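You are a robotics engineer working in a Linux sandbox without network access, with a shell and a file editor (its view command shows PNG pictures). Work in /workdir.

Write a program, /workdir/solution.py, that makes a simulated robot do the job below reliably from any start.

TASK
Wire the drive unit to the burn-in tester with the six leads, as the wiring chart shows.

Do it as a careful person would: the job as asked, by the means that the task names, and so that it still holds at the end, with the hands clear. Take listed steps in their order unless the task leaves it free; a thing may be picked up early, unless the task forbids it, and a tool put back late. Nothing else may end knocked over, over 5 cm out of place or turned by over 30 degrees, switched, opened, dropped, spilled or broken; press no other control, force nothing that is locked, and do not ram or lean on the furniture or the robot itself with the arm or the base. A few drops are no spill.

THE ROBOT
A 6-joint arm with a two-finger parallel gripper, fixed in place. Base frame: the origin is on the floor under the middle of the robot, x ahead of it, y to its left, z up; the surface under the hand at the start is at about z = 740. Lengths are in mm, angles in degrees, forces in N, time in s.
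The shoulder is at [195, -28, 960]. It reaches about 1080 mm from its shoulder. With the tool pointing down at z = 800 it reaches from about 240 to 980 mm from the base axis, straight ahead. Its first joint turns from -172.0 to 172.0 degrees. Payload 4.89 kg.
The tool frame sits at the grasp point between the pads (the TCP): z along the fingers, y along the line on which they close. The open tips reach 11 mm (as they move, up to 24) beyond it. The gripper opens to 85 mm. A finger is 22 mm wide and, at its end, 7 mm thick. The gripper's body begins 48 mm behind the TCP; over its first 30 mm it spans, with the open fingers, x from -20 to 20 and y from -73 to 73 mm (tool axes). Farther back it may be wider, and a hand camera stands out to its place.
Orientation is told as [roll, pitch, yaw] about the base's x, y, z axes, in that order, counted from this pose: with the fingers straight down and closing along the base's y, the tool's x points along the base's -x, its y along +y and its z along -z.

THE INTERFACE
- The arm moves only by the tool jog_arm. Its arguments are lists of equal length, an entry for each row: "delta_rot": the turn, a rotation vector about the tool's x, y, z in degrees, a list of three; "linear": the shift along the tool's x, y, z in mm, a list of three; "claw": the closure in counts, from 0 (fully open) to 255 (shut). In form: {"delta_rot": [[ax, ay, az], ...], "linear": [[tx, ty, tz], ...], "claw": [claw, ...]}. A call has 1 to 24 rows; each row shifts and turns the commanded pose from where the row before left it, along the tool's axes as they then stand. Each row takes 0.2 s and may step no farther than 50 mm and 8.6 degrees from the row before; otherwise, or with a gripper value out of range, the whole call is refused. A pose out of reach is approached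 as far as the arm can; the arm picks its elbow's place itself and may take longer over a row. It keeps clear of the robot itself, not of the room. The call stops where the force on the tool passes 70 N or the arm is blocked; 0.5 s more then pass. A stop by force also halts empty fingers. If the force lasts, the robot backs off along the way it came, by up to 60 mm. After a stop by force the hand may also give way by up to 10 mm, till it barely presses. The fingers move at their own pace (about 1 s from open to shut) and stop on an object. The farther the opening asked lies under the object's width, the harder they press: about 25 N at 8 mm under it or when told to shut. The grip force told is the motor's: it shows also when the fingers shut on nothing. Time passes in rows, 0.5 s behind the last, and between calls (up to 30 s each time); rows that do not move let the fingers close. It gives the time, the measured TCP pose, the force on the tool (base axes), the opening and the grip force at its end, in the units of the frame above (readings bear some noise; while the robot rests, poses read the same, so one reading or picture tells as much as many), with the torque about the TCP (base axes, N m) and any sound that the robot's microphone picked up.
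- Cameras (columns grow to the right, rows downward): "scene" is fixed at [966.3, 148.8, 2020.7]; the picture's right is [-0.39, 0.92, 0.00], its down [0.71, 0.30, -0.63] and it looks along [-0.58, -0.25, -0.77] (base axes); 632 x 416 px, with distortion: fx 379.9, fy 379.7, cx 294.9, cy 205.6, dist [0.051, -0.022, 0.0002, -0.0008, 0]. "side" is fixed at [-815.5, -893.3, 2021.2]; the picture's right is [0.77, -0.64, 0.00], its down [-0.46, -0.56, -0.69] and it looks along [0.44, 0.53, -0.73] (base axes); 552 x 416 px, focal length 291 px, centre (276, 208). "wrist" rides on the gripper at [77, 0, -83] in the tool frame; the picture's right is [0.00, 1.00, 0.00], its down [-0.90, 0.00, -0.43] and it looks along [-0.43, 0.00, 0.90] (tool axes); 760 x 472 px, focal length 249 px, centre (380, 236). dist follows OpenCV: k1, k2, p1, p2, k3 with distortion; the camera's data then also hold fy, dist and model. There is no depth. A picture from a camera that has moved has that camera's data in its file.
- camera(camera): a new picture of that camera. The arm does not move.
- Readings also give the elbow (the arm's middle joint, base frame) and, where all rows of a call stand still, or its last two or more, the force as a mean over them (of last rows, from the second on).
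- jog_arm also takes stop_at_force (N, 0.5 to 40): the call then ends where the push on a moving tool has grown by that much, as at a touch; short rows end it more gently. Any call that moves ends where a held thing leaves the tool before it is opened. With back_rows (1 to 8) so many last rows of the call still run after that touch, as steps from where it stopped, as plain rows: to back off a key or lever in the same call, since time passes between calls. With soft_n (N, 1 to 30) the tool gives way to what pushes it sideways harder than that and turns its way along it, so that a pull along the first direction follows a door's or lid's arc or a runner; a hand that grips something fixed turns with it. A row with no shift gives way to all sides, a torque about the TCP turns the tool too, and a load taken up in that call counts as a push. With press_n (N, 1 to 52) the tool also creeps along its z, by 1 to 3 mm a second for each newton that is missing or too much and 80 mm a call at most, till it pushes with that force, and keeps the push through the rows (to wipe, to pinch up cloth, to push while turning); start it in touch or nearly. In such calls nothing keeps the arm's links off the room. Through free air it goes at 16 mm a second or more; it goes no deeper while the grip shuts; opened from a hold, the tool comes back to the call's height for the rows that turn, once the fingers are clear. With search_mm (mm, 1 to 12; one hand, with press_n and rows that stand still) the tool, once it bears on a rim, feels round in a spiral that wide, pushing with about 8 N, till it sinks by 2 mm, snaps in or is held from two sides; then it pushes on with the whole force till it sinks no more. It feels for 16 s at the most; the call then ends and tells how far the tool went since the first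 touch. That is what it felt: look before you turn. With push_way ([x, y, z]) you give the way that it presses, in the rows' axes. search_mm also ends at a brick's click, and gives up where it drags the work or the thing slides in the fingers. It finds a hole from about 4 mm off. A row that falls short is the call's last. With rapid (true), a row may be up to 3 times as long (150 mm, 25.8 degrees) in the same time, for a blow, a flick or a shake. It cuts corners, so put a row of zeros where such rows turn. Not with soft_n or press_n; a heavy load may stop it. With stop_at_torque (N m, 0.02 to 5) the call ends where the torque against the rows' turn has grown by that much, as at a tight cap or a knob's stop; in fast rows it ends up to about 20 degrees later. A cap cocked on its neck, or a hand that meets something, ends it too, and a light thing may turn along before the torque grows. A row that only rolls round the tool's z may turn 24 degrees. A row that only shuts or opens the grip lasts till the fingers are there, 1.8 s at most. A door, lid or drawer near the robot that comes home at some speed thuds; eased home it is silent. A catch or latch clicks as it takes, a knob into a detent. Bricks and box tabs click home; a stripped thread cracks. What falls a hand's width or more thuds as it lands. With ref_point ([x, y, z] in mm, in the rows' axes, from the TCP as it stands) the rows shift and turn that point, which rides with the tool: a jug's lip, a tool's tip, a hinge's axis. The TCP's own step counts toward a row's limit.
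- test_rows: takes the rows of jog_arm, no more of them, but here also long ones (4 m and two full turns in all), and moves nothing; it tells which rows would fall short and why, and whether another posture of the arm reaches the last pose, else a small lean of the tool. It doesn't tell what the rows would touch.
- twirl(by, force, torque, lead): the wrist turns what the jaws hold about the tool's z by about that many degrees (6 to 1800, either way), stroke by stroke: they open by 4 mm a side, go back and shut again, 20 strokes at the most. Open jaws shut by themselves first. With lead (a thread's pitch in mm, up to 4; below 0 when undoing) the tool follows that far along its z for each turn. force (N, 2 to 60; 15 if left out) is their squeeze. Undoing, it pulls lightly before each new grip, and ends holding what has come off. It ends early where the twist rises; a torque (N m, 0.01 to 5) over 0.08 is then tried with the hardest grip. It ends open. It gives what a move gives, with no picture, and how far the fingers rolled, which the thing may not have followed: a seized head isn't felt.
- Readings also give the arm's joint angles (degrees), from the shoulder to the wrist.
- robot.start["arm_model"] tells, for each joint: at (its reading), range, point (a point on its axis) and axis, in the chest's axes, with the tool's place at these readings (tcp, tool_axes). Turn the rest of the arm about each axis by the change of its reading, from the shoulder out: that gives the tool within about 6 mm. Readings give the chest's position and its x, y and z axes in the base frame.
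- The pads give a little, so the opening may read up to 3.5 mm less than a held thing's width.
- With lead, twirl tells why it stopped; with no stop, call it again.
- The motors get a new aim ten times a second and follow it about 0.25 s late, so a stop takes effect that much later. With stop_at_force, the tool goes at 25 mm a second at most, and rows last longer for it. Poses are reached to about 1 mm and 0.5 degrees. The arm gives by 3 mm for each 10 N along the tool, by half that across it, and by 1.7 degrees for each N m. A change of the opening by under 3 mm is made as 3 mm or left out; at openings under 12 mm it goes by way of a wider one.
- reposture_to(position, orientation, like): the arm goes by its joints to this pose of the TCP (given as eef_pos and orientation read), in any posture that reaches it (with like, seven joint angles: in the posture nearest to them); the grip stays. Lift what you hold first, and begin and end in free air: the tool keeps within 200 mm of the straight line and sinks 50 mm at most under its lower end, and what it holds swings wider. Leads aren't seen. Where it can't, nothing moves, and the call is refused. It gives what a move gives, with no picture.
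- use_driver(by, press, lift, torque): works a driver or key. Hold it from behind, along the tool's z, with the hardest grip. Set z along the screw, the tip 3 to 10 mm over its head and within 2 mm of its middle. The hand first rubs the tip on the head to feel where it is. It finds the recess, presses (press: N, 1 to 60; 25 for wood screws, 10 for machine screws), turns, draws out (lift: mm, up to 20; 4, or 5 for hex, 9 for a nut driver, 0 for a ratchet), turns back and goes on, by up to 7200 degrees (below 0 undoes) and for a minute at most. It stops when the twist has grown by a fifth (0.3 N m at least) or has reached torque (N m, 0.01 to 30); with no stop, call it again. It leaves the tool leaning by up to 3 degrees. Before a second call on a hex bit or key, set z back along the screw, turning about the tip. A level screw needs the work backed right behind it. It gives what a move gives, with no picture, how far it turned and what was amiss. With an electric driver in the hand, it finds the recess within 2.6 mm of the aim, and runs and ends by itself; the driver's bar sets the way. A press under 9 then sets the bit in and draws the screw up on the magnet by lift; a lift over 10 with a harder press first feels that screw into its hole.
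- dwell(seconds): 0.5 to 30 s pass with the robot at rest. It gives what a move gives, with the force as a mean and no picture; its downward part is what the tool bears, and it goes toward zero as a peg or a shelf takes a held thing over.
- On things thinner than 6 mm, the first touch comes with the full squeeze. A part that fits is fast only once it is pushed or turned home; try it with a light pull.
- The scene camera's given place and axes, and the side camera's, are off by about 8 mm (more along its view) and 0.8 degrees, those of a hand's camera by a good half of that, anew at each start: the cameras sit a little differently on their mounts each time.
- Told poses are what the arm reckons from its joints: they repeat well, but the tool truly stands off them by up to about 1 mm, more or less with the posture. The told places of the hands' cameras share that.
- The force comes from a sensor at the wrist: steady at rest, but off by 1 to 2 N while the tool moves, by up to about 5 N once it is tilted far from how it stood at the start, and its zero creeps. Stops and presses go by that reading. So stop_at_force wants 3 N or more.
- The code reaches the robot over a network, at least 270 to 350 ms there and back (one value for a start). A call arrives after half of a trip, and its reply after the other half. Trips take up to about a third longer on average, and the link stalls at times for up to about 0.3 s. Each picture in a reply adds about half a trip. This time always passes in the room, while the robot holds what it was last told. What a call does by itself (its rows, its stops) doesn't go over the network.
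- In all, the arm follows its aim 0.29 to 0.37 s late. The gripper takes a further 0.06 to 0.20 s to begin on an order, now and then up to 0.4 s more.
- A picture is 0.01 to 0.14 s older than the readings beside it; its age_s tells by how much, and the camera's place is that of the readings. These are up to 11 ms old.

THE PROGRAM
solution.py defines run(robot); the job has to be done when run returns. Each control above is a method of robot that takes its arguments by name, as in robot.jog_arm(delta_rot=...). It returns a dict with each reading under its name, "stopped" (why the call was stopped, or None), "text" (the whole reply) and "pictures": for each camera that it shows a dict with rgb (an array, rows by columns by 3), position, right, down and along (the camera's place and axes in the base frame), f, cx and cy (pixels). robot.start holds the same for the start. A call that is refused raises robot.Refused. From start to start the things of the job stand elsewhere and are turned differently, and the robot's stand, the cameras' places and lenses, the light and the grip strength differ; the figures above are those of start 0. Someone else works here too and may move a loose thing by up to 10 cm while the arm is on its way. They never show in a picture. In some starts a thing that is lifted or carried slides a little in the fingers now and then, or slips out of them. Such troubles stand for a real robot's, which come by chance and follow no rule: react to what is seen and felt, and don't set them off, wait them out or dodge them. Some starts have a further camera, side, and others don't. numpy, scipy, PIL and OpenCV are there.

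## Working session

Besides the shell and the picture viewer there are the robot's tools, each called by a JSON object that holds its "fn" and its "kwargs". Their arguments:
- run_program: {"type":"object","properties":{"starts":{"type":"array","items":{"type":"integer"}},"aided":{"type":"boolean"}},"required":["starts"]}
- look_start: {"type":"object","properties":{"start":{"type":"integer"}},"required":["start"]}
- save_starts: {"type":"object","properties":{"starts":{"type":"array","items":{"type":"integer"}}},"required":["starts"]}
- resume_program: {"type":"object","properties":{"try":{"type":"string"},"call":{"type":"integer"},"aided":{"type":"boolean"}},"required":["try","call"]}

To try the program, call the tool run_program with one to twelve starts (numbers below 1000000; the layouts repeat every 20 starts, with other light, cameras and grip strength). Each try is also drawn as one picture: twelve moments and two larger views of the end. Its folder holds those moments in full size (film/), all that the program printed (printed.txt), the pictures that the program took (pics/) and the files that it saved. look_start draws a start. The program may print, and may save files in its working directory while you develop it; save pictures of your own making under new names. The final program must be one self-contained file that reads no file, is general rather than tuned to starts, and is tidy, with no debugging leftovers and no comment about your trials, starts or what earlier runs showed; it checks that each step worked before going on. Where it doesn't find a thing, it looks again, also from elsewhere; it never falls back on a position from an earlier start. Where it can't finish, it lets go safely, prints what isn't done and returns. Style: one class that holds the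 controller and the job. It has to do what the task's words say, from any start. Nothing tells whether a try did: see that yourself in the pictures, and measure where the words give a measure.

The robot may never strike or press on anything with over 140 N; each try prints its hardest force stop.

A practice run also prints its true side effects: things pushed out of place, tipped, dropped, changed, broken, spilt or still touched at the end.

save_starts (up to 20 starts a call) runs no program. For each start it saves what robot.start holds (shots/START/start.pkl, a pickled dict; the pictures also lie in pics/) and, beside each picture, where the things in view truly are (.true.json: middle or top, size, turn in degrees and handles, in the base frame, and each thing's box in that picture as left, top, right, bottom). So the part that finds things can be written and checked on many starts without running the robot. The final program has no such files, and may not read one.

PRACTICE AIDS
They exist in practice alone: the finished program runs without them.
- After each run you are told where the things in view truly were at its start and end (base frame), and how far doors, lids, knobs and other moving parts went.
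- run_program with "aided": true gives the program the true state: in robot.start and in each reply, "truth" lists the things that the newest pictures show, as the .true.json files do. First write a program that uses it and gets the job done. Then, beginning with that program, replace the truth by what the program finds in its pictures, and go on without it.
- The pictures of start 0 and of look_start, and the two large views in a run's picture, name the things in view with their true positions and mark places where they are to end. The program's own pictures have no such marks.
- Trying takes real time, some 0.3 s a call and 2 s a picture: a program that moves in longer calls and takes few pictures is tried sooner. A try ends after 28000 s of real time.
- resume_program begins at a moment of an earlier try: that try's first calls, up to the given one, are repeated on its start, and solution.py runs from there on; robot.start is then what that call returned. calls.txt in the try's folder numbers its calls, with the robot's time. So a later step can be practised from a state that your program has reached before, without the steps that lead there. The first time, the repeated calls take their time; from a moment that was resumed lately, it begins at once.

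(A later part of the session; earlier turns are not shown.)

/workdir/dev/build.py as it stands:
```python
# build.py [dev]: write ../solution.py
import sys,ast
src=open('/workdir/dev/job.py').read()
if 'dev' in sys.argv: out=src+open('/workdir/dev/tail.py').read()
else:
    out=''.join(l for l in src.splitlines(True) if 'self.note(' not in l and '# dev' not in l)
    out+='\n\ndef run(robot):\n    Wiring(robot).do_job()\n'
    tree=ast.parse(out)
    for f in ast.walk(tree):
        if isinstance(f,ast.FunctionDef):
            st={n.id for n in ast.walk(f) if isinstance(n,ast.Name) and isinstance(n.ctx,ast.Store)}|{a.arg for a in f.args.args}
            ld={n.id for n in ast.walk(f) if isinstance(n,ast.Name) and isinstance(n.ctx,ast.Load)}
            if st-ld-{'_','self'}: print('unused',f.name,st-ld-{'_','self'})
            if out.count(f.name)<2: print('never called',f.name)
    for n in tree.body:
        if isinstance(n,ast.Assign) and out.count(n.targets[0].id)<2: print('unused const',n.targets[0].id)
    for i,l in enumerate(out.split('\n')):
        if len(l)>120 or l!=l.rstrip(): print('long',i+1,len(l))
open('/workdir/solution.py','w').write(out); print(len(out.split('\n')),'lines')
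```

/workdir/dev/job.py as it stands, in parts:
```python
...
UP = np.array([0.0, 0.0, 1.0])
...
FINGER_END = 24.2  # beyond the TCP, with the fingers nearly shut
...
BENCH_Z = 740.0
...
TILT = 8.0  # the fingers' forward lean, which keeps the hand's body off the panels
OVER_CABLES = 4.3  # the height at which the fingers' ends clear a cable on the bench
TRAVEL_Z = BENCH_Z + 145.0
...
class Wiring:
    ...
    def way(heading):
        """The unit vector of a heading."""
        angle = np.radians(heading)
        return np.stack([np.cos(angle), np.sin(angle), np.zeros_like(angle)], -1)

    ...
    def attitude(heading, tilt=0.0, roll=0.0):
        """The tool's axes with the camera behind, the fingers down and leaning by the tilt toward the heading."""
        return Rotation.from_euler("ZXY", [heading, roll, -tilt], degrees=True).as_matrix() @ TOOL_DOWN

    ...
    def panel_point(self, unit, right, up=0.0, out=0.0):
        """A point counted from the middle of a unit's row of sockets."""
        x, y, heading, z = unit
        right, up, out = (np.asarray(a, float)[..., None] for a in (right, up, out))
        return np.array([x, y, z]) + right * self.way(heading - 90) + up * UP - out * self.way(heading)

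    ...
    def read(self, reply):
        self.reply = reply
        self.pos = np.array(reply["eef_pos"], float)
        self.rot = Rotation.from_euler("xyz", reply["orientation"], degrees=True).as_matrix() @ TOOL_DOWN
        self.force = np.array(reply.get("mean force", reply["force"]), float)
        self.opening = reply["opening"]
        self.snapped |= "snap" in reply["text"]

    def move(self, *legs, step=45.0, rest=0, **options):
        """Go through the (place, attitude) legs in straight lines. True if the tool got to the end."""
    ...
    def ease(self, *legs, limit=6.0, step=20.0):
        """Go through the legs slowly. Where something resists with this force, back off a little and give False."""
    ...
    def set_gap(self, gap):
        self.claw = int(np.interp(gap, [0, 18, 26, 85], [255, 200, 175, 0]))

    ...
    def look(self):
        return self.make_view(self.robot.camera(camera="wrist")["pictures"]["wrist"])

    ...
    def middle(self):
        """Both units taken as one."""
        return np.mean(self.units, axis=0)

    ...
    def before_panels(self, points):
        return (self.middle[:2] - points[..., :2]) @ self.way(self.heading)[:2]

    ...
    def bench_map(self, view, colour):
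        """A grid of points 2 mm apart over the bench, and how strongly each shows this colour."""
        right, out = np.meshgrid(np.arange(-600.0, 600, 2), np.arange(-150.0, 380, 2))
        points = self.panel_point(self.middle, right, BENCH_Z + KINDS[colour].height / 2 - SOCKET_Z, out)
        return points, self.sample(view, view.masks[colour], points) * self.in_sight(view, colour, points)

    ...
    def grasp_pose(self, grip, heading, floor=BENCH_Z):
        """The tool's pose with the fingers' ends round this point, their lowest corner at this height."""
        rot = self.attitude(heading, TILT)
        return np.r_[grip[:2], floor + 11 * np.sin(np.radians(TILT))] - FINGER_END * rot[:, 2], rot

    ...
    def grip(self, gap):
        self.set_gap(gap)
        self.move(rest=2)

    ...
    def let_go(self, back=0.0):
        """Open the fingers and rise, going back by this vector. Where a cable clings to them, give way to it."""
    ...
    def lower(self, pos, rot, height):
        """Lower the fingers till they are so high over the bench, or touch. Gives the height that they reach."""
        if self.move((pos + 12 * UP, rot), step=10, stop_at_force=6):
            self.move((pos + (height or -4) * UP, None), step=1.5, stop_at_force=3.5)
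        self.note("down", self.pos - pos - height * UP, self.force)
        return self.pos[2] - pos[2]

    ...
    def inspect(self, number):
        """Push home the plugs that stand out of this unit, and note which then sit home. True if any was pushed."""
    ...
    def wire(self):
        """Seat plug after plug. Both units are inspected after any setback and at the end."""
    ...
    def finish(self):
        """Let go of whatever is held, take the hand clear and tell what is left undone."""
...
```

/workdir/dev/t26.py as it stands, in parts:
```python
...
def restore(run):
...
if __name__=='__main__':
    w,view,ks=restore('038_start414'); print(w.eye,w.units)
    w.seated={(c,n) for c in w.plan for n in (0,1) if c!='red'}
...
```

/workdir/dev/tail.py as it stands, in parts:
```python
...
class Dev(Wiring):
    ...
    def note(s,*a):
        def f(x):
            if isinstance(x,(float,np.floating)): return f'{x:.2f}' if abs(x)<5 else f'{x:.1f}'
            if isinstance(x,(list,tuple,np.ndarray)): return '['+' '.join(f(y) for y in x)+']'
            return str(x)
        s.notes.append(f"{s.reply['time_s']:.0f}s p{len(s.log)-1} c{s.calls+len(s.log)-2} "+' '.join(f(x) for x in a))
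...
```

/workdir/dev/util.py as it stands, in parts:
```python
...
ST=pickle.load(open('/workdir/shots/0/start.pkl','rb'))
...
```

View /workdir/pics/t1.png

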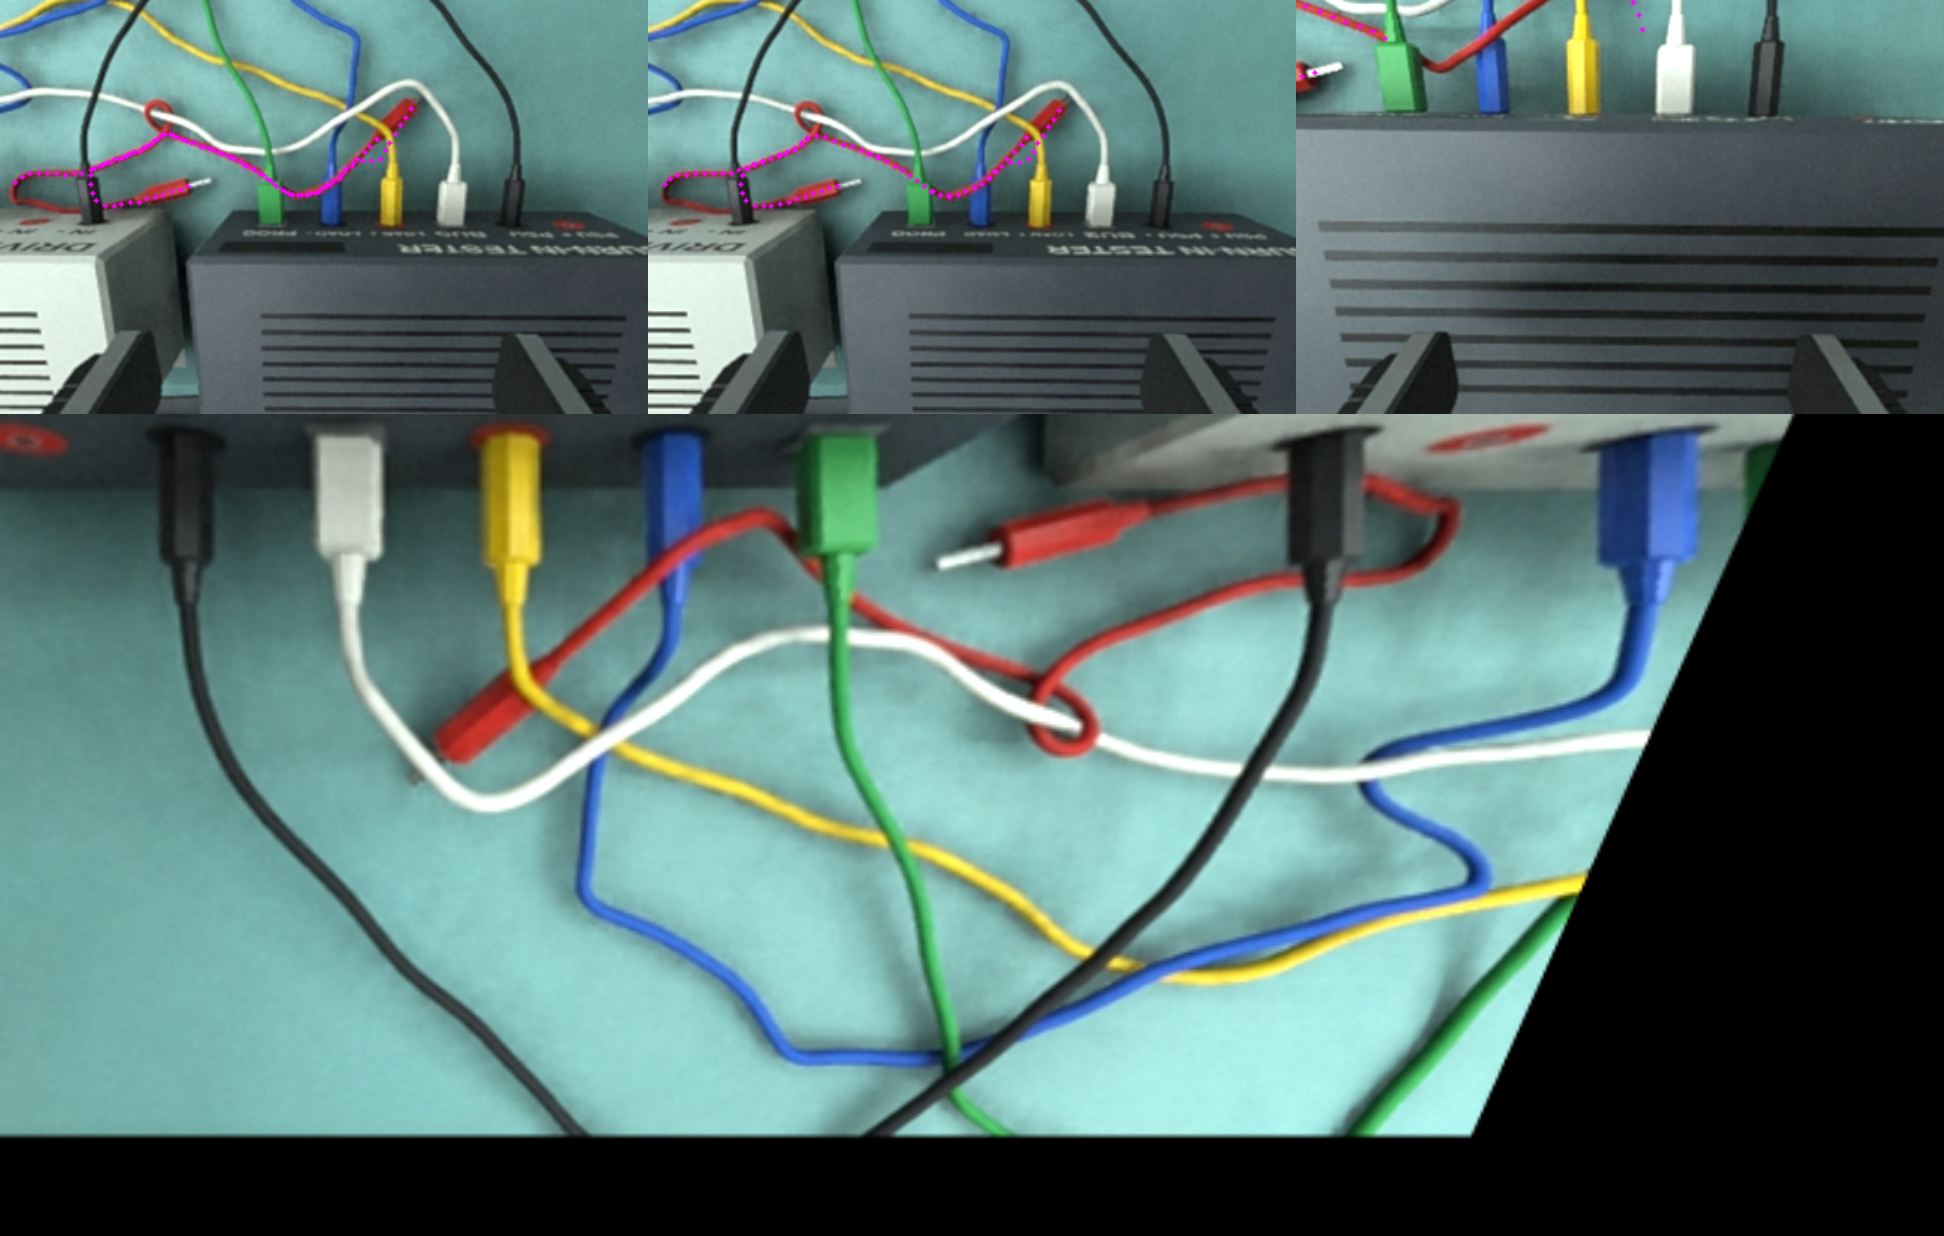

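```bash
cd /workdir/dev; grep -n "def grasp_pose" -A14 job.py; grep -n "def draw_out" -A28 job.py; cat tail.py; ls exp* e_* 2>/dev/null | head; cat util.py | head -40
```

```text
671:    def grasp_pose(self, grip, heading, floor=BENCH_Z):
672-        """The tool's pose with the fingers' ends round this point, their lowest corner at this height."""
673-        rot = self.attitude(heading, TILT)
674-        return np.r_[grip[:2], floor + 11 * np.sin(np.radians(TILT))] - FINGER_END * rot[:, 2], rot
675-
676-    def hand_fits(self, grip, heading):
677-        """Whether the wrist can turn so far, and the nearly shut hand stays clear of the units and their plugs."""
678-        pos, rot = self.grasp_pose(grip, heading)
679-        plugs = np.reshape([self.socket(*seat, out) for seat in self.seated for out in (8, 22, 36)], (-1, 3))
680-        return self.wrist_turns(grip, heading) and not self.in_units(pos + HAND @ rot.T, 3).any() \
681-            and not np.all(np.abs((plugs - pos) @ rot[:, :2]) < (19, 31), axis=1).any()
682-
683-    def crowding(self, view, plug, taken):
684-        """The area of what is in the fingers' way at this plug."""
685-        kind = KINDS[plug.colour]
977:    def draw_out(self, plug):
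978-        """Pull a plug that the fingers cannot get at into the open by its cable."""
979-        view = self.look_down(self.along(plug, -70) - 45 * self.way(self.heading), 310)
980-        options = list(self.draws(view, plug, self.trace(view, plug, 52)))
981-        if all(option.cost > 20 for option in options):
982-            options += self.draws(view, plug, self.bridge(view, plug))
983-        draw = min(options, key=lambda option: option.cost, default=None)
984-        self.note("draw", plug, draw)
985-        if draw is None:
986-            return
987-        self.pinches.append(draw.pinch)
988-        self.set_gap(15)
989-        pos, rot = self.grasp_pose(draw.pinch, draw.heading)
990-        if self.move((np.r_[pos[:2], TRAVEL_Z], rot), (pos + 45 * UP, rot)):
991-            self.lower(pos, rot, 0.0)
992-            self.grip(0)
993-            self.note("pinch", self.opening)
994-            if 1 < self.opening < 6:
995-                pos, rot = self.grasp_pose(draw.end, draw.end_heading)
996-                self.ease((self.pos + 14 * UP, None), (pos + 15 * UP, rot), (pos + 4 * UP, rot),
997-                          limit=min(5 + self.setbacks[plug.colour] / 3, 9), step=3.5)
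998-                self.note("drawn", self.pos - pos, self.opening)
999-        self.look()  # dev
1000-        way_back = (draw.pinch - self.pos) * [1, 1, 0]
1001-        self.let_go(way_back * 20 / max(np.linalg.norm(way_back), 20))
1002-
1003-    # ------------------------------------------------------------ the job
1004-    def arc_distance(self, colour, points):
1005-        """How near this lead, once wired, will come to the points."""


import pickle, traceback
class Dev(Wiring):
    def __init__(s,r):
        s.log=[]; s.notes=[]; s.calls=0; super().__init__(r)
    def read(s,reply):
        s.calls+=1; super().read(reply)
    last_truth=None
    def look(s):
        r=s.robot.camera(camera='wrist'); s.last_truth=r.get('truth'); return s.make_view(r['pictures']['wrist'])
    def make_view(s,pic):
        s.log.append(dict(pic=pic,p=s.pos,R=s.rot,opening=s.opening,truth=s.last_truth,seated=set(s.seated),t=s.reply['time_s'],call=s.calls+len(s.log))); return super().make_view(pic)
    def note(s,*a):
        def f(x):
            if isinstance(x,(float,np.floating)): return f'{x:.2f}' if abs(x)<5 else f'{x:.1f}'
            if isinstance(x,(list,tuple,np.ndarray)): return '['+' '.join(f(y) for y in x)+']'
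            return str(x)
        s.notes.append(f"{s.reply['time_s']:.0f}s p{len(s.log)-1} c{s.calls+len(s.log)-2} "+' '.join(f(x) for x in a))
def run(robot):
    w=Dev(robot)
    try:
        if w.face_bench() and w.survey() and w.read_chart():
            w.note(w.eye,w.plan); w.wire()
        w.finish()
        print(len(w.seated),'seated')
    except Exception: traceback.print_exc()
    finally:
        open('notes.txt','w').write('\n'.join(w.notes)+'\n')
        pickle.dump(dict(log=w.log,eye=w.eye,units=w.units,plan=w.plan),open('log.pkl','wb'))
exp.py
import sys,pickle,glob,json,importlib.util,numpy as np,cv2,time
from types import SimpleNamespace as NS
np.set_printoptions(precision=2,suppress=True,linewidth=200)
spec=importlib.util.spec_from_file_location('job','/workdir/dev/job.py');J=importlib.util.module_from_spec(spec);spec.loader.exec_module(J)
ST=pickle.load(open('/workdir/shots/0/start.pkl','rb'))
def load(run):
    D=pickle.load(open(f'/workdir/runs/{run}/log.pkl','rb'))
    w=J.Wiring(NS(start=ST)); w.eye=D['eye']; w.units=D['units']
    if w.units: w.heading=(w.units[0][2]+w.units[1][2])/2
    return w,D
def truth(s):
    T={}
    for f in glob.glob(f'/workdir/shots/{s%20}/pics/*.true.json'):
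        for t in json.load(open(f))['things']: T[(t['name'],tuple(t['centre']))]=t
    return [(k[0].split()[0],np.array(t['centre']),t['yaw']+90) for k,t in T.items() if 'plug' in k[0]]
def u8(x,g=1): return np.clip(x*255*g,0,255).astype('u1')
def save(fn,im): cv2.imwrite('/workdir/pics/'+fn,(u8(im) if im.dtype!=np.uint8 else im)[...,::-1] if im.ndim==3 else u8(im))
def grid(ims,cols):
    ims=list(ims)
    while len(ims)%cols: ims.append(np.zeros_like(ims[0]))
    return np.vstack([np.hstack(ims[i:i+cols]) for i in range(0,len(ims),cols)])
RUNS=[f'007_start{s}' for s in (0,1,2,4,6,7,8,10,11,15,17)]
```

```bash
cd /workdir/dev; python3 - <<'E'
s=open('job.py').read()
s=s.replace('''    def grasp_pose(self, grip, heading, floor=BENCH_Z):
        """The tool's pose with the fingers' ends round this point, their lowest corner at this height."""
        rot = self.attitude(heading, TILT)
        return np.r_[grip[:2], floor + 11 * np.sin(np.radians(TILT))] - FINGER_END * rot[:, 2], rot

    def hand_fits(self, grip, heading):
        """Whether the wrist can turn so far, and the nearly shut hand stays clear of the units and their plugs."""
        pos, rot = self.grasp_pose(grip, heading)
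''','''    def grasp_pose(self, grip, heading, floor=BENCH_Z, tilt=TILT):
        """The tool's pose with the fingers' ends round this point, their lowest corner at this height."""
        rot = self.attitude(heading, tilt)
        return np.r_[grip[:2], floor + 11 * np.sin(np.radians(tilt))] - FINGER_END * rot[:, 2], rot

    def hand_fits(self, grip, heading, tilt=TILT):
        """Whether the wrist can turn so far, and the nearly shut hand stays clear of the units and their plugs."""
        pos, rot = self.grasp_pose(grip, heading, tilt=tilt)
''')
s=s.replace('''OVER_CABLES = 4.3''','''RAKE_TILT = 22.0  # the lean with which they reach the foot of a panel
OVER_CABLES = 4.3''')
s=s.replace('''    def draw_out(self, plug):
''','''    def rake(self, view, colour):
        """With the shut fingers, drag a lead away from the panels where it lies too near them to be pinched."""
        inward = self.way(self.heading)
        points, mask = self.bench_map(view, colour)
        near = self.random.permutation(points[(mask > 0.6) & (np.abs(self.before_panels(points) - 55) < 30)])
        starts = near + (self.before_panels(near)[:, None] - 16) * inward
        start = next((start for start in starts if self.hand_fits(start, self.heading, RAKE_TILT)), None)
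        self.note("rake", len(starts), start)
        if start is None:
            return
        self.set_gap(0)
        pos, rot = self.grasp_pose(start, self.heading, tilt=RAKE_TILT)
        if self.move((np.r_[pos[:2], TRAVEL_Z + 15] - 10 * inward, rot), (pos + 60 * UP, rot)):
            self.lower(pos, rot, 0.0)
            self.note("rake lowered", self.pos - pos)
            self.look()  # dev
            self.ease((self.pos + 2 * UP, None), (self.pos + 2 * UP - 130 * inward, None), limit=5, step=3.5)
            self.note("raked", self.pos - pos, self.pull)
            self.look()  # dev
        self.let_go(np.clip(self.before_panels(self.pos) - 50, 0, 20) * inward)

    def draw_out(self, plug):
''')
s=s.replace('''        if draw is None:
            return
        self.pinches''','''        if draw is None:
            self.rake(view, plug.colour)
            return
        self.pinches''')
open('job.py','w').write(s)
E
cat > t27.py <<'E'
from t26 import *
w,view,ks=restore('038_start414')
w.seated={(c,n) for c in w.plan for n in (0,1) if c!='red'}
v=view(1008); inward=w.way(w.heading)
P,m=w.bench_map(v,'red'); near=P[(m>.6)&(np.abs(w.before_panels(P)-55)<30)]
st=near+(w.before_panels(near)[:,None]-16)*inward
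r=(st-w.panel_point(w.middle,0))@w.way(w.heading-90); ok=np.array([w.hand_fits(s,w.heading,22.) for s in st])
print(len(st),ok.sum(),np.unique(np.round(r[ok])),w.before_panels(st)[:3])
print(repr(w.eye.tolist()),np.array(w.units).tolist())
E
python3 t27.py
cat > mkexp2.py <<'E'
# mkexp2.py run missing-colours expfile: dev solution that restores a log-less run's calibration
from t26 import *
import subprocess
w,view,ks=restore(sys.argv[1]); seated={(c,n) for c in w.plan for n in (0,1) if c not in sys.argv[2].split(',')}
subprocess.run(['python3','build.py','dev'])
s=open('/workdir/solution.py').read()
s=s[:s.rindex('def run(robot)')]+open(sys.argv[3]).read()+f'''
def run(robot):
    st=dict(robot.start); st['arm_model']={ST['arm_model']!r}; robot.start=st
    w=Dev(robot)
    w.eye=np.array({w.eye.tolist()}); w.units=list(np.array({np.array(w.units).tolist()})); w.heading=w.middle[2]
    w.edge=float(w.middle[:2]@w.way(w.heading)[:2]-352); w.plan={w.plan!r}; w.seated={seated!r}
    w.note('resumed')
    try:
        experiment(w); print(len(w.seated),'seated')
    except Exception: traceback.print_exc()
    finally:
        open('notes.txt','w').write('\\n'.join(w.notes)+'\\n')
        pickle.dump(dict(log=w.log,eye=w.eye,units=w.units,plan=w.plan),open('log.pkl','wb'))
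'''
open('/workdir/solution.py','w').write(s)
E
cat > e_rake.py <<'E'
def experiment(w):
    global MOST_STEPS
    MOST_STEPS=24
    w.inspect(0); w.inspect(1); w.note('seated',sorted(w.seated))
    w.wire(); w.finish()
E
python3 mkexp2.py 038_start414 red e_rake.py
```

```text
224 54 [-22. -20. -18. -16. -14. -12. -10.  -8.  -6.  -4.  -2.   0.   2.   4.   6.   8.  10.  12.  14.  16.  18.  20.  22.] [16. 16. 16.]
[-0.7187895055886327, 0.03648251318407134, 5.501173509033338, 0.14529551633619792, -0.32722740442210874, -0.4714277059084267] [[581.8535355944631, -447.7658852103322, -44.99157258445524, 780.0187934031276], [377.2291337511493, -652.828109501984, -44.95960307550397, 779.8886565844837]]
1220 lines
```

{"fn": "resume_program", "kwargs": {"try": "038_start414", "call": 1003}}

```text
start 414: the program ran to its end; ended at 2942 s after 385 calls; force stops 0; side effects: none; picture: runs/039_start414/film.png
truly, at the start (base frame, mm): red test lead middle [242.0, -486.0, 745.0]; red test plug middle [379.0, -508.0, 746.0], turned -110.0 degrees; red test plug middle [367.0, -550.0, 746.0], turned -108.0 degrees; black test lead middle [411.0, -224.0, 742.0]; black test plug middle [528.0, -300.0, 746.0], turned -130.0 degrees; black test plug middle [496.0, -334.0, 746.0], turned -129.0 degrees; white test lead middle [154.0, -474.0, 743.0]; white test plug middle [222.0, -599.0, 745.0], turned -161.0 degrees; white test plug middle [179.0, -608.0, 745.0], turned -162.0 degrees; yellow test lead middle [485.0, -256.0, 744.0]; yellow test plug middle [616.0, -281.0, 746.0], turned -119.0 degrees; yellow test plug middle [601.0, -353.0, 746.0], turned -121.0 degrees; blue test lead middle [248.0, -493.0, 744.0]; blue test plug middle [334.0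, -605.0, 746.0], turned -150.0 degrees; blue test plug middle [294.0, -623.0, 746.0], turned -151.0 degrees; green test lead middle [356.0, -320.0, 742.0]
truly, at the end (base frame, mm): red test lead middle [475.0, -468.0, 788.0]; red test plug middle [642.0, -381.0, 780.0], turned -134.0 degrees; red test plug middle [412.0, -611.0, 780.0], turned -135.0 degrees; black test lead middle [457.0, -410.0, 758.0]; black test plug middle [617.0, -407.0, 780.0], turned -135.0 degrees; black test plug middle [438.0, -586.0, 780.0], turned -136.0 degrees; white test lead middle [434.0, -507.0, 785.0]; white test plug middle [591.0, -431.0, 780.0], turned -135.0 degrees; white test plug middle [336.0, -686.0, 780.0], turned -140.0 degrees; yellow test lead middle [384.0, -526.0, 760.0]; yellow test plug middle [566.0, -457.0, 780.0], turned -135.0 degrees; yellow test plug middle [310.0, -713.0, 780.0], turned -135.0 degrees; blue test lead middle [425.0, -484.0, 772.0]; blue test plug middle [540.0, -483.0, 780.0], turned -135.0 degrees; blue test plug middle [387.0, -637.0, 780.0], turned -136.0 degrees; green test lead middle [401.0, -508.0, 778.0]
All six leads are wired as the chart shows.
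12 seated
```

```bash
cd /workdir/dev; cp final_037.py ../solution.py; cut -c1-170 ../runs/039_start414/notes.txt | head -80
```

```text
2117s p-1 c-1 resumed
2118s p0 c1 seat red 0 -5.0 0.00 0.00
2118s p0 c1 seat yellow 0 0.25 12.8 6.2
2118s p0 c1 seat green 0 0.25 15.0 6.8
2118s p0 c1 seat blue 0 -4.50 12.4 3.68
2118s p0 c1 seat black 0 0.00 11.5 5.2
2118s p0 c1 seat white 0 0.50 15.7 7.2
2121s p1 c3 seat red 1 -1.50 3.24 0.00
2121s p1 c3 seat yellow 1 0.75 12.3 5.5
2121s p1 c3 seat green 1 0.50 14.5 6.3
2121s p1 c3 seat blue 1 0.50 12.2 5.7
2121s p1 c3 seat black 1 1.00 11.5 4.91
2121s p1 c3 seat white 1 0.75 14.9 6.4
2121s p1 c3 seated [[black 0] [black 1] [blue 0] [blue 1] [green 0] [green 1] [white 0] [white 1] [yellow 0] [yellow 1]]
2124s p2 c5 order [red]
2124s p2 c5 blocked 85.7 85.7 False
2124s p2 c5 blocked 332.1 285.1 False
2127s p3 c7 plug [red [531.8 -403.8 746.0] 105.0 0.57] 1 [[red [529.5 -399.7 746.0] 86.0 0.81]]
2127s p3 c7 blocked 123.0 123.0 False
2131s p4 c9 draw [red [529.5 -399.7 746.0] 86.0 0.81] None
2131s p4 c9 rake 231 [471.1 -536.2 746.0]
2140s p4 c12 down [-0.04 -0.05 1.54] [0.50 -0.20 0.70]
2140s p4 c12 rake lowered [-0.04 -0.05 1.54]
2151s p5 c16 snag stopped in row 14: the force on the tool changed by as much as was asked; the commanded pose now lies on the row's line, as far along as the tool got [1
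2153s p5 c17 raked [-73.1 72.5 3.14] [1.90 -3.10 0.50]
2165s p7 c23 seat red 0 -5.0 0.00 0.00
2165s p7 c23 seat yellow 0 -0.25 13.1 5.9
2165s p7 c23 seat green 0 0.00 15.2 6.7
2165s p7 c23 seat blue 0 0.75 12.4 5.6
2165s p7 c23 seat black 0 0.00 11.6 5.3
2165s p7 c23 seat white 0 1.75 15.5 7.0
2174s p7 c27 home white 0 1.35 1.78 False 14.0
2186s p8 c34 seat red 0 -5.0 0.00 0.00
2186s p8 c34 seat yellow 0 -0.25 12.9 6.0
2186s p8 c34 seat green 0 0.00 15.1 6.6
2186s p8 c34 seat blue 0 0.50 12.5 5.7
2186s p8 c34 seat black 0 0.00 11.5 5.1
2186s p8 c34 seat white 0 0.25 15.5 7.1
2189s p9 c36 seat red 1 15.8 3.44 0.00
2189s p9 c36 seat yellow 1 0.25 12.5 5.7
2189s p9 c36 seat green 1 0.00 14.6 6.3
2189s p9 c36 seat blue 1 0.25 12.1 5.7
2189s p9 c36 seat black 1 -0.25 11.7 5.4
2189s p9 c36 seat white 1 2.00 15.0 6.6
2199s p9 c40 home white 1 1.75 1.41 False 14.0
2211s p10 c47 seat red 1 10.5 3.34 0.00
2211s p10 c47 seat yellow 1 0.50 12.3 5.8
2211s p10 c47 seat green 1 0.25 14.5 6.4
2211s p10 c47 seat blue 1 0.50 12.1 5.7
2211s p10 c47 seat black 1 -1.25 11.8 6.1
2211s p10 c47 seat white 1 0.50 15.1 6.6
2215s p11 c49 seat red 0 -5.0 0.00 0.00
2215s p11 c49 seat yellow 0 0.00 13.0 5.8
2215s p11 c49 seat green 0 0.25 15.1 6.7
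2215s p11 c49 seat blue 0 0.75 12.4 5.6
2215s p11 c49 seat black 0 0.00 11.6 5.3
2215s p11 c49 seat white 0 0.50 15.5 7.1
2218s p12 c51 blocked 73.3 73.3 False
2218s p12 c51 blocked 0.00 0.00 False
2221s p13 c53 plug [red [464.1 -527.1 746.0] 42.0 0.85] 1 [[red [463.8 -527.6 746.0] 40.0 0.90]]
2221s p13 c53 blocked 0.00 0.00 False
2224s p14 c55 draw [red [463.8 -527.6 746.0] 40.0 0.90] [42.4 [380.6 -545.4 746.0] -105.0 [354.8 -448.9 746.0] -67.2]
2235s p14 c58 down [-0.10 0.29 -0.10] [-1.50 -0.40 0.50]
2237s p14 c59 pinch 2.10
2248s p14 c63 drawn [-0.84 0.45 4.10] 2.10
2260s p16 c69 seat red 0 -5.0 0.00 0.00
2260s p16 c69 seat yellow 0 0.00 12.9 5.6
2260s p16 c69 seat green 0 0.00 15.0 6.5
2260s p16 c69 seat blue 0 0.50 12.5 5.7
2260s p16 c69 seat black 0 0.00 11.5 5.1
2260s p16 c69 seat white 0 0.25 15.7 7.2
2264s p17 c71 seat red 1 -5.0 0.00 0.00
2264s p17 c71 seat yellow 1 0.50 12.3 5.7
2264s p17 c71 seat green 1 0.25 14.4 6.1
2264s p17 c71 seat blue 1 0.25 12.1 5.6
2264s p17 c71 seat black 1 -0.50 11.6 5.6
2264s p17 c71 seat white 1 0.50 14.8 6.6
2267s p18 c73 blocked 94.7 94.7 False
2267s p18 c73 blocked 233.8 233.8 True
2271s p19 c75 plug [red [548.0 -429.1 746.0] 56.0 0.77] 0 [[red [547.9 -428.9 746.0] 54.0 0.71]]
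```

View /workdir/runs/039_start414/film.png

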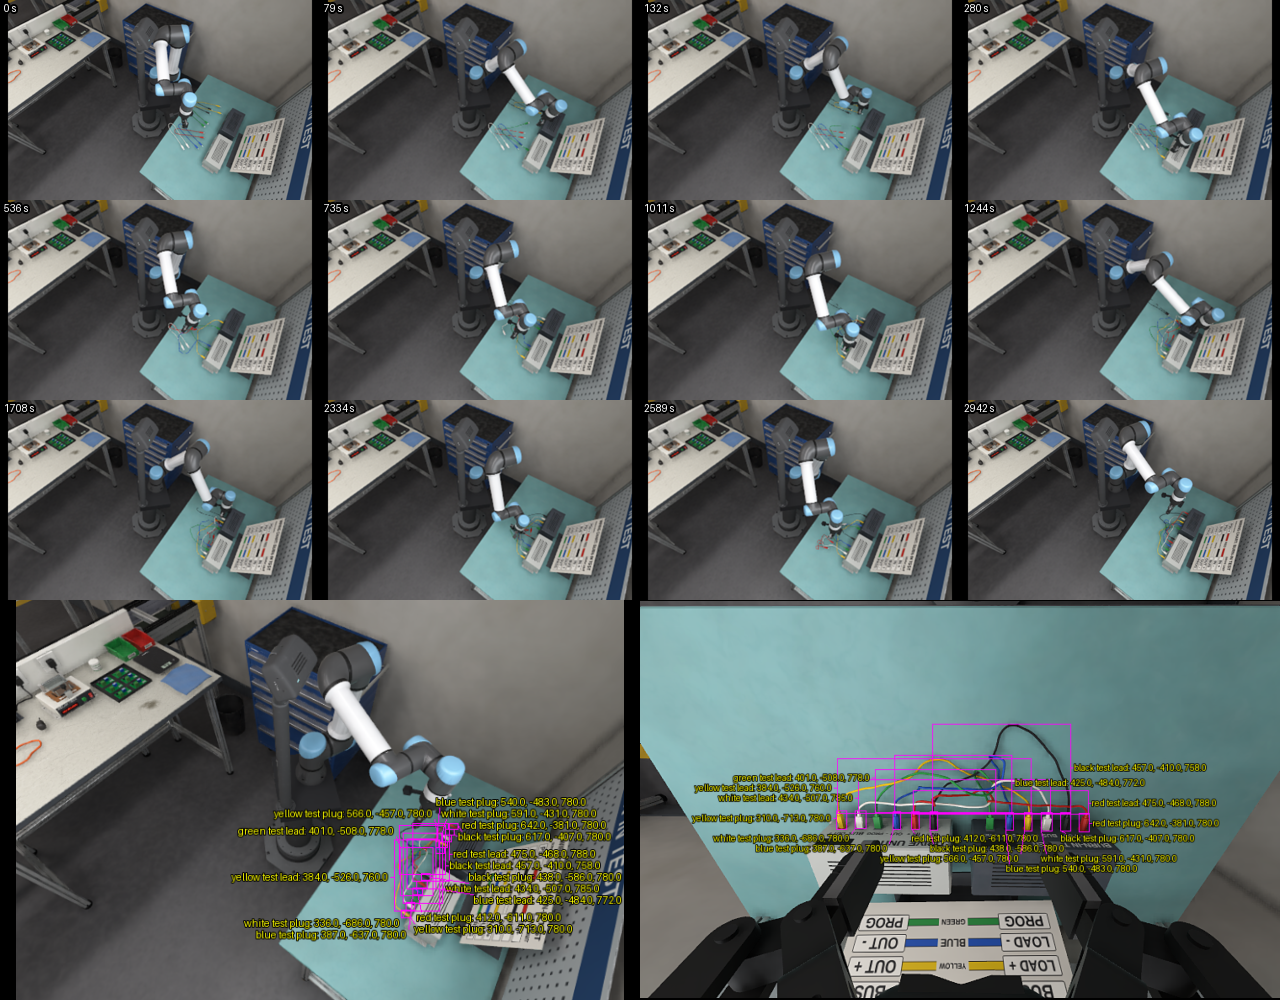

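```bash
cd /workdir/runs; for d in 036* 037* 038*; do echo $d $(stat -c %y $d/solution.py | cut -c12-19) $(stat -c %y $d/film.png | cut -c12-19) $(tail -1 $d/calls.txt); done; cd ../dev; grep -c rake ../runs/039_start414/notes.txt; grep -E "rake|snag" ../runs/039_start414/notes.txt | cut -c1-110; cp job.py job_040.py; python3 build.py; diff final_037.py ../solution.py
```

```text
036_start29 23:57:20 00:00:00 1354 2879.7 s camera
036_start30 23:56:53 00:00:00 457 1022.1 s jog_arm
036_start32 23:56:53 00:00:00 576 1239.4 s jog_arm
036_start33 23:57:20 00:00:00 376 819.6 s jog_arm
036_start36 23:57:20 00:00:00 376 840.9 s jog_arm
036_start49 23:56:53 00:00:00 466 1025.8 s jog_arm
036_start69 23:56:53 00:00:00 834 1797.2 s jog_arm
036_start89 23:57:20 00:00:00 601 1267.8 s jog_arm
037_start400 01:22:12 00:00:00 408 889.9 s jog_arm
037_start401 01:22:44 00:00:00 400 909.4 s jog_arm
037_start402 01:22:45 00:00:00 384 877.5 s jog_arm
037_start403 01:21:40 00:00:00 501 1103.4 s jog_arm
037_start404 01:22:10 00:00:00 345 766.2 s jog_arm
037_start405 01:21:40 00:00:00 517 1134.6 s jog_arm
037_start406 01:21:40 00:00:00 398 891.2 s jog_arm
037_start407 01:22:13 00:00:00 336 729.1 s jog_arm
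037_start408 01:21:40 00:00:00 640 1452.9 s jog_arm
037_start409 01:22:12 00:00:00 668 1503.5 s jog_arm
038_start410 02:11:21 00:00:00 379 846.4 s jog_arm
038_start411 02:11:21 00:00:00 336 726.1 s jog_arm
038_start412 02:11:20 00:00:00 398 871.7 s jog_arm
038_start413 02:11:20 00:00:00 362 821.7 s jog_arm
038_start414 02:11:51 00:00:00 2092 3829.2 s jog_arm
038_start415 02:11:49 00:00:00 506 1098.1 s jog_arm
038_start416 02:12:15 00:00:00 437 987.6 s jog_arm
038_start417 02:11:49 00:00:00 524 1173.1 s jog_arm
038_start418 02:12:13 00:00:00 412 911.9 s jog_arm
038_start419 02:11:50 00:00:00 377 824.1 s jog_arm
3
2131s p4 c9 rake 231 [471.1 -536.2 746.0]
2140s p4 c12 rake lowered [-0.04 -0.05 1.54]
2151s p5 c16 snag stopped in row 14: the force on the tool changed by as much as was asked; the commanded pose
2153s p5 c17 raked [-73.1 72.5 3.14] [1.90 -3.10 0.50]
2436s p38 c146 snag stopped in row 23: the force on the tool changed by as much as was asked; the commanded po
2505s p46 c180 snag stopped in row 17: the force on the tool changed by as much as was asked; the commanded po
never called __init__
1165 lines
43a44
> RAKE_TILT = 22.0  # the lean with which they reach the foot of a panel
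669c670
<     def grasp_pose(self, grip, heading, floor=BENCH_Z):
---
>     def grasp_pose(self, grip, heading, floor=BENCH_Z, tilt=TILT):
671,672c672,673
<         rot = self.attitude(heading, TILT)
<         return np.r_[grip[:2], floor + 11 * np.sin(np.radians(TILT))] - FINGER_END * rot[:, 2], rot
---
>         rot = self.attitude(heading, tilt)
>         return np.r_[grip[:2], floor + 11 * np.sin(np.radians(tilt))] - FINGER_END * rot[:, 2], rot
674c675
<     def hand_fits(self, grip, heading):
---
>     def hand_fits(self, grip, heading, tilt=TILT):
676c677
<         pos, rot = self.grasp_pose(grip, heading)
---
>         pos, rot = self.grasp_pose(grip, heading, tilt=tilt)
958a960,975
>     def rake(self, view, colour):
>         """With the shut fingers, drag a lead away from the panels where it lies too near them to be pinched."""
>         inward = self.way(self.heading)
>         points, mask = self.bench_map(view, colour)
>         near = self.random.permutation(points[(mask > 0.6) & (np.abs(self.before_panels(points) - 55) < 30)])
>         starts = near + (self.before_panels(near)[:, None] - 16) * inward
>         start = next((start for start in starts if self.hand_fits(start, self.heading, RAKE_TILT)), None)
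>         if start is None:
>             return
>         self.set_gap(0)
>         pos, rot = self.grasp_pose(start, self.heading, tilt=RAKE_TILT)
>         if self.move((np.r_[pos[:2], TRAVEL_Z + 15] - 10 * inward, rot), (pos + 60 * UP, rot)):
>             self.lower(pos, rot, 0.0)
>             self.ease((self.pos + 2 * UP, None), (self.pos + 2 * UP - 130 * inward, None), limit=5, step=3.5)
>         self.let_go(np.clip(self.before_panels(self.pos) - 50, 0, 20) * inward)
> 
966a984
>             self.rake(view, plug.colour)
```

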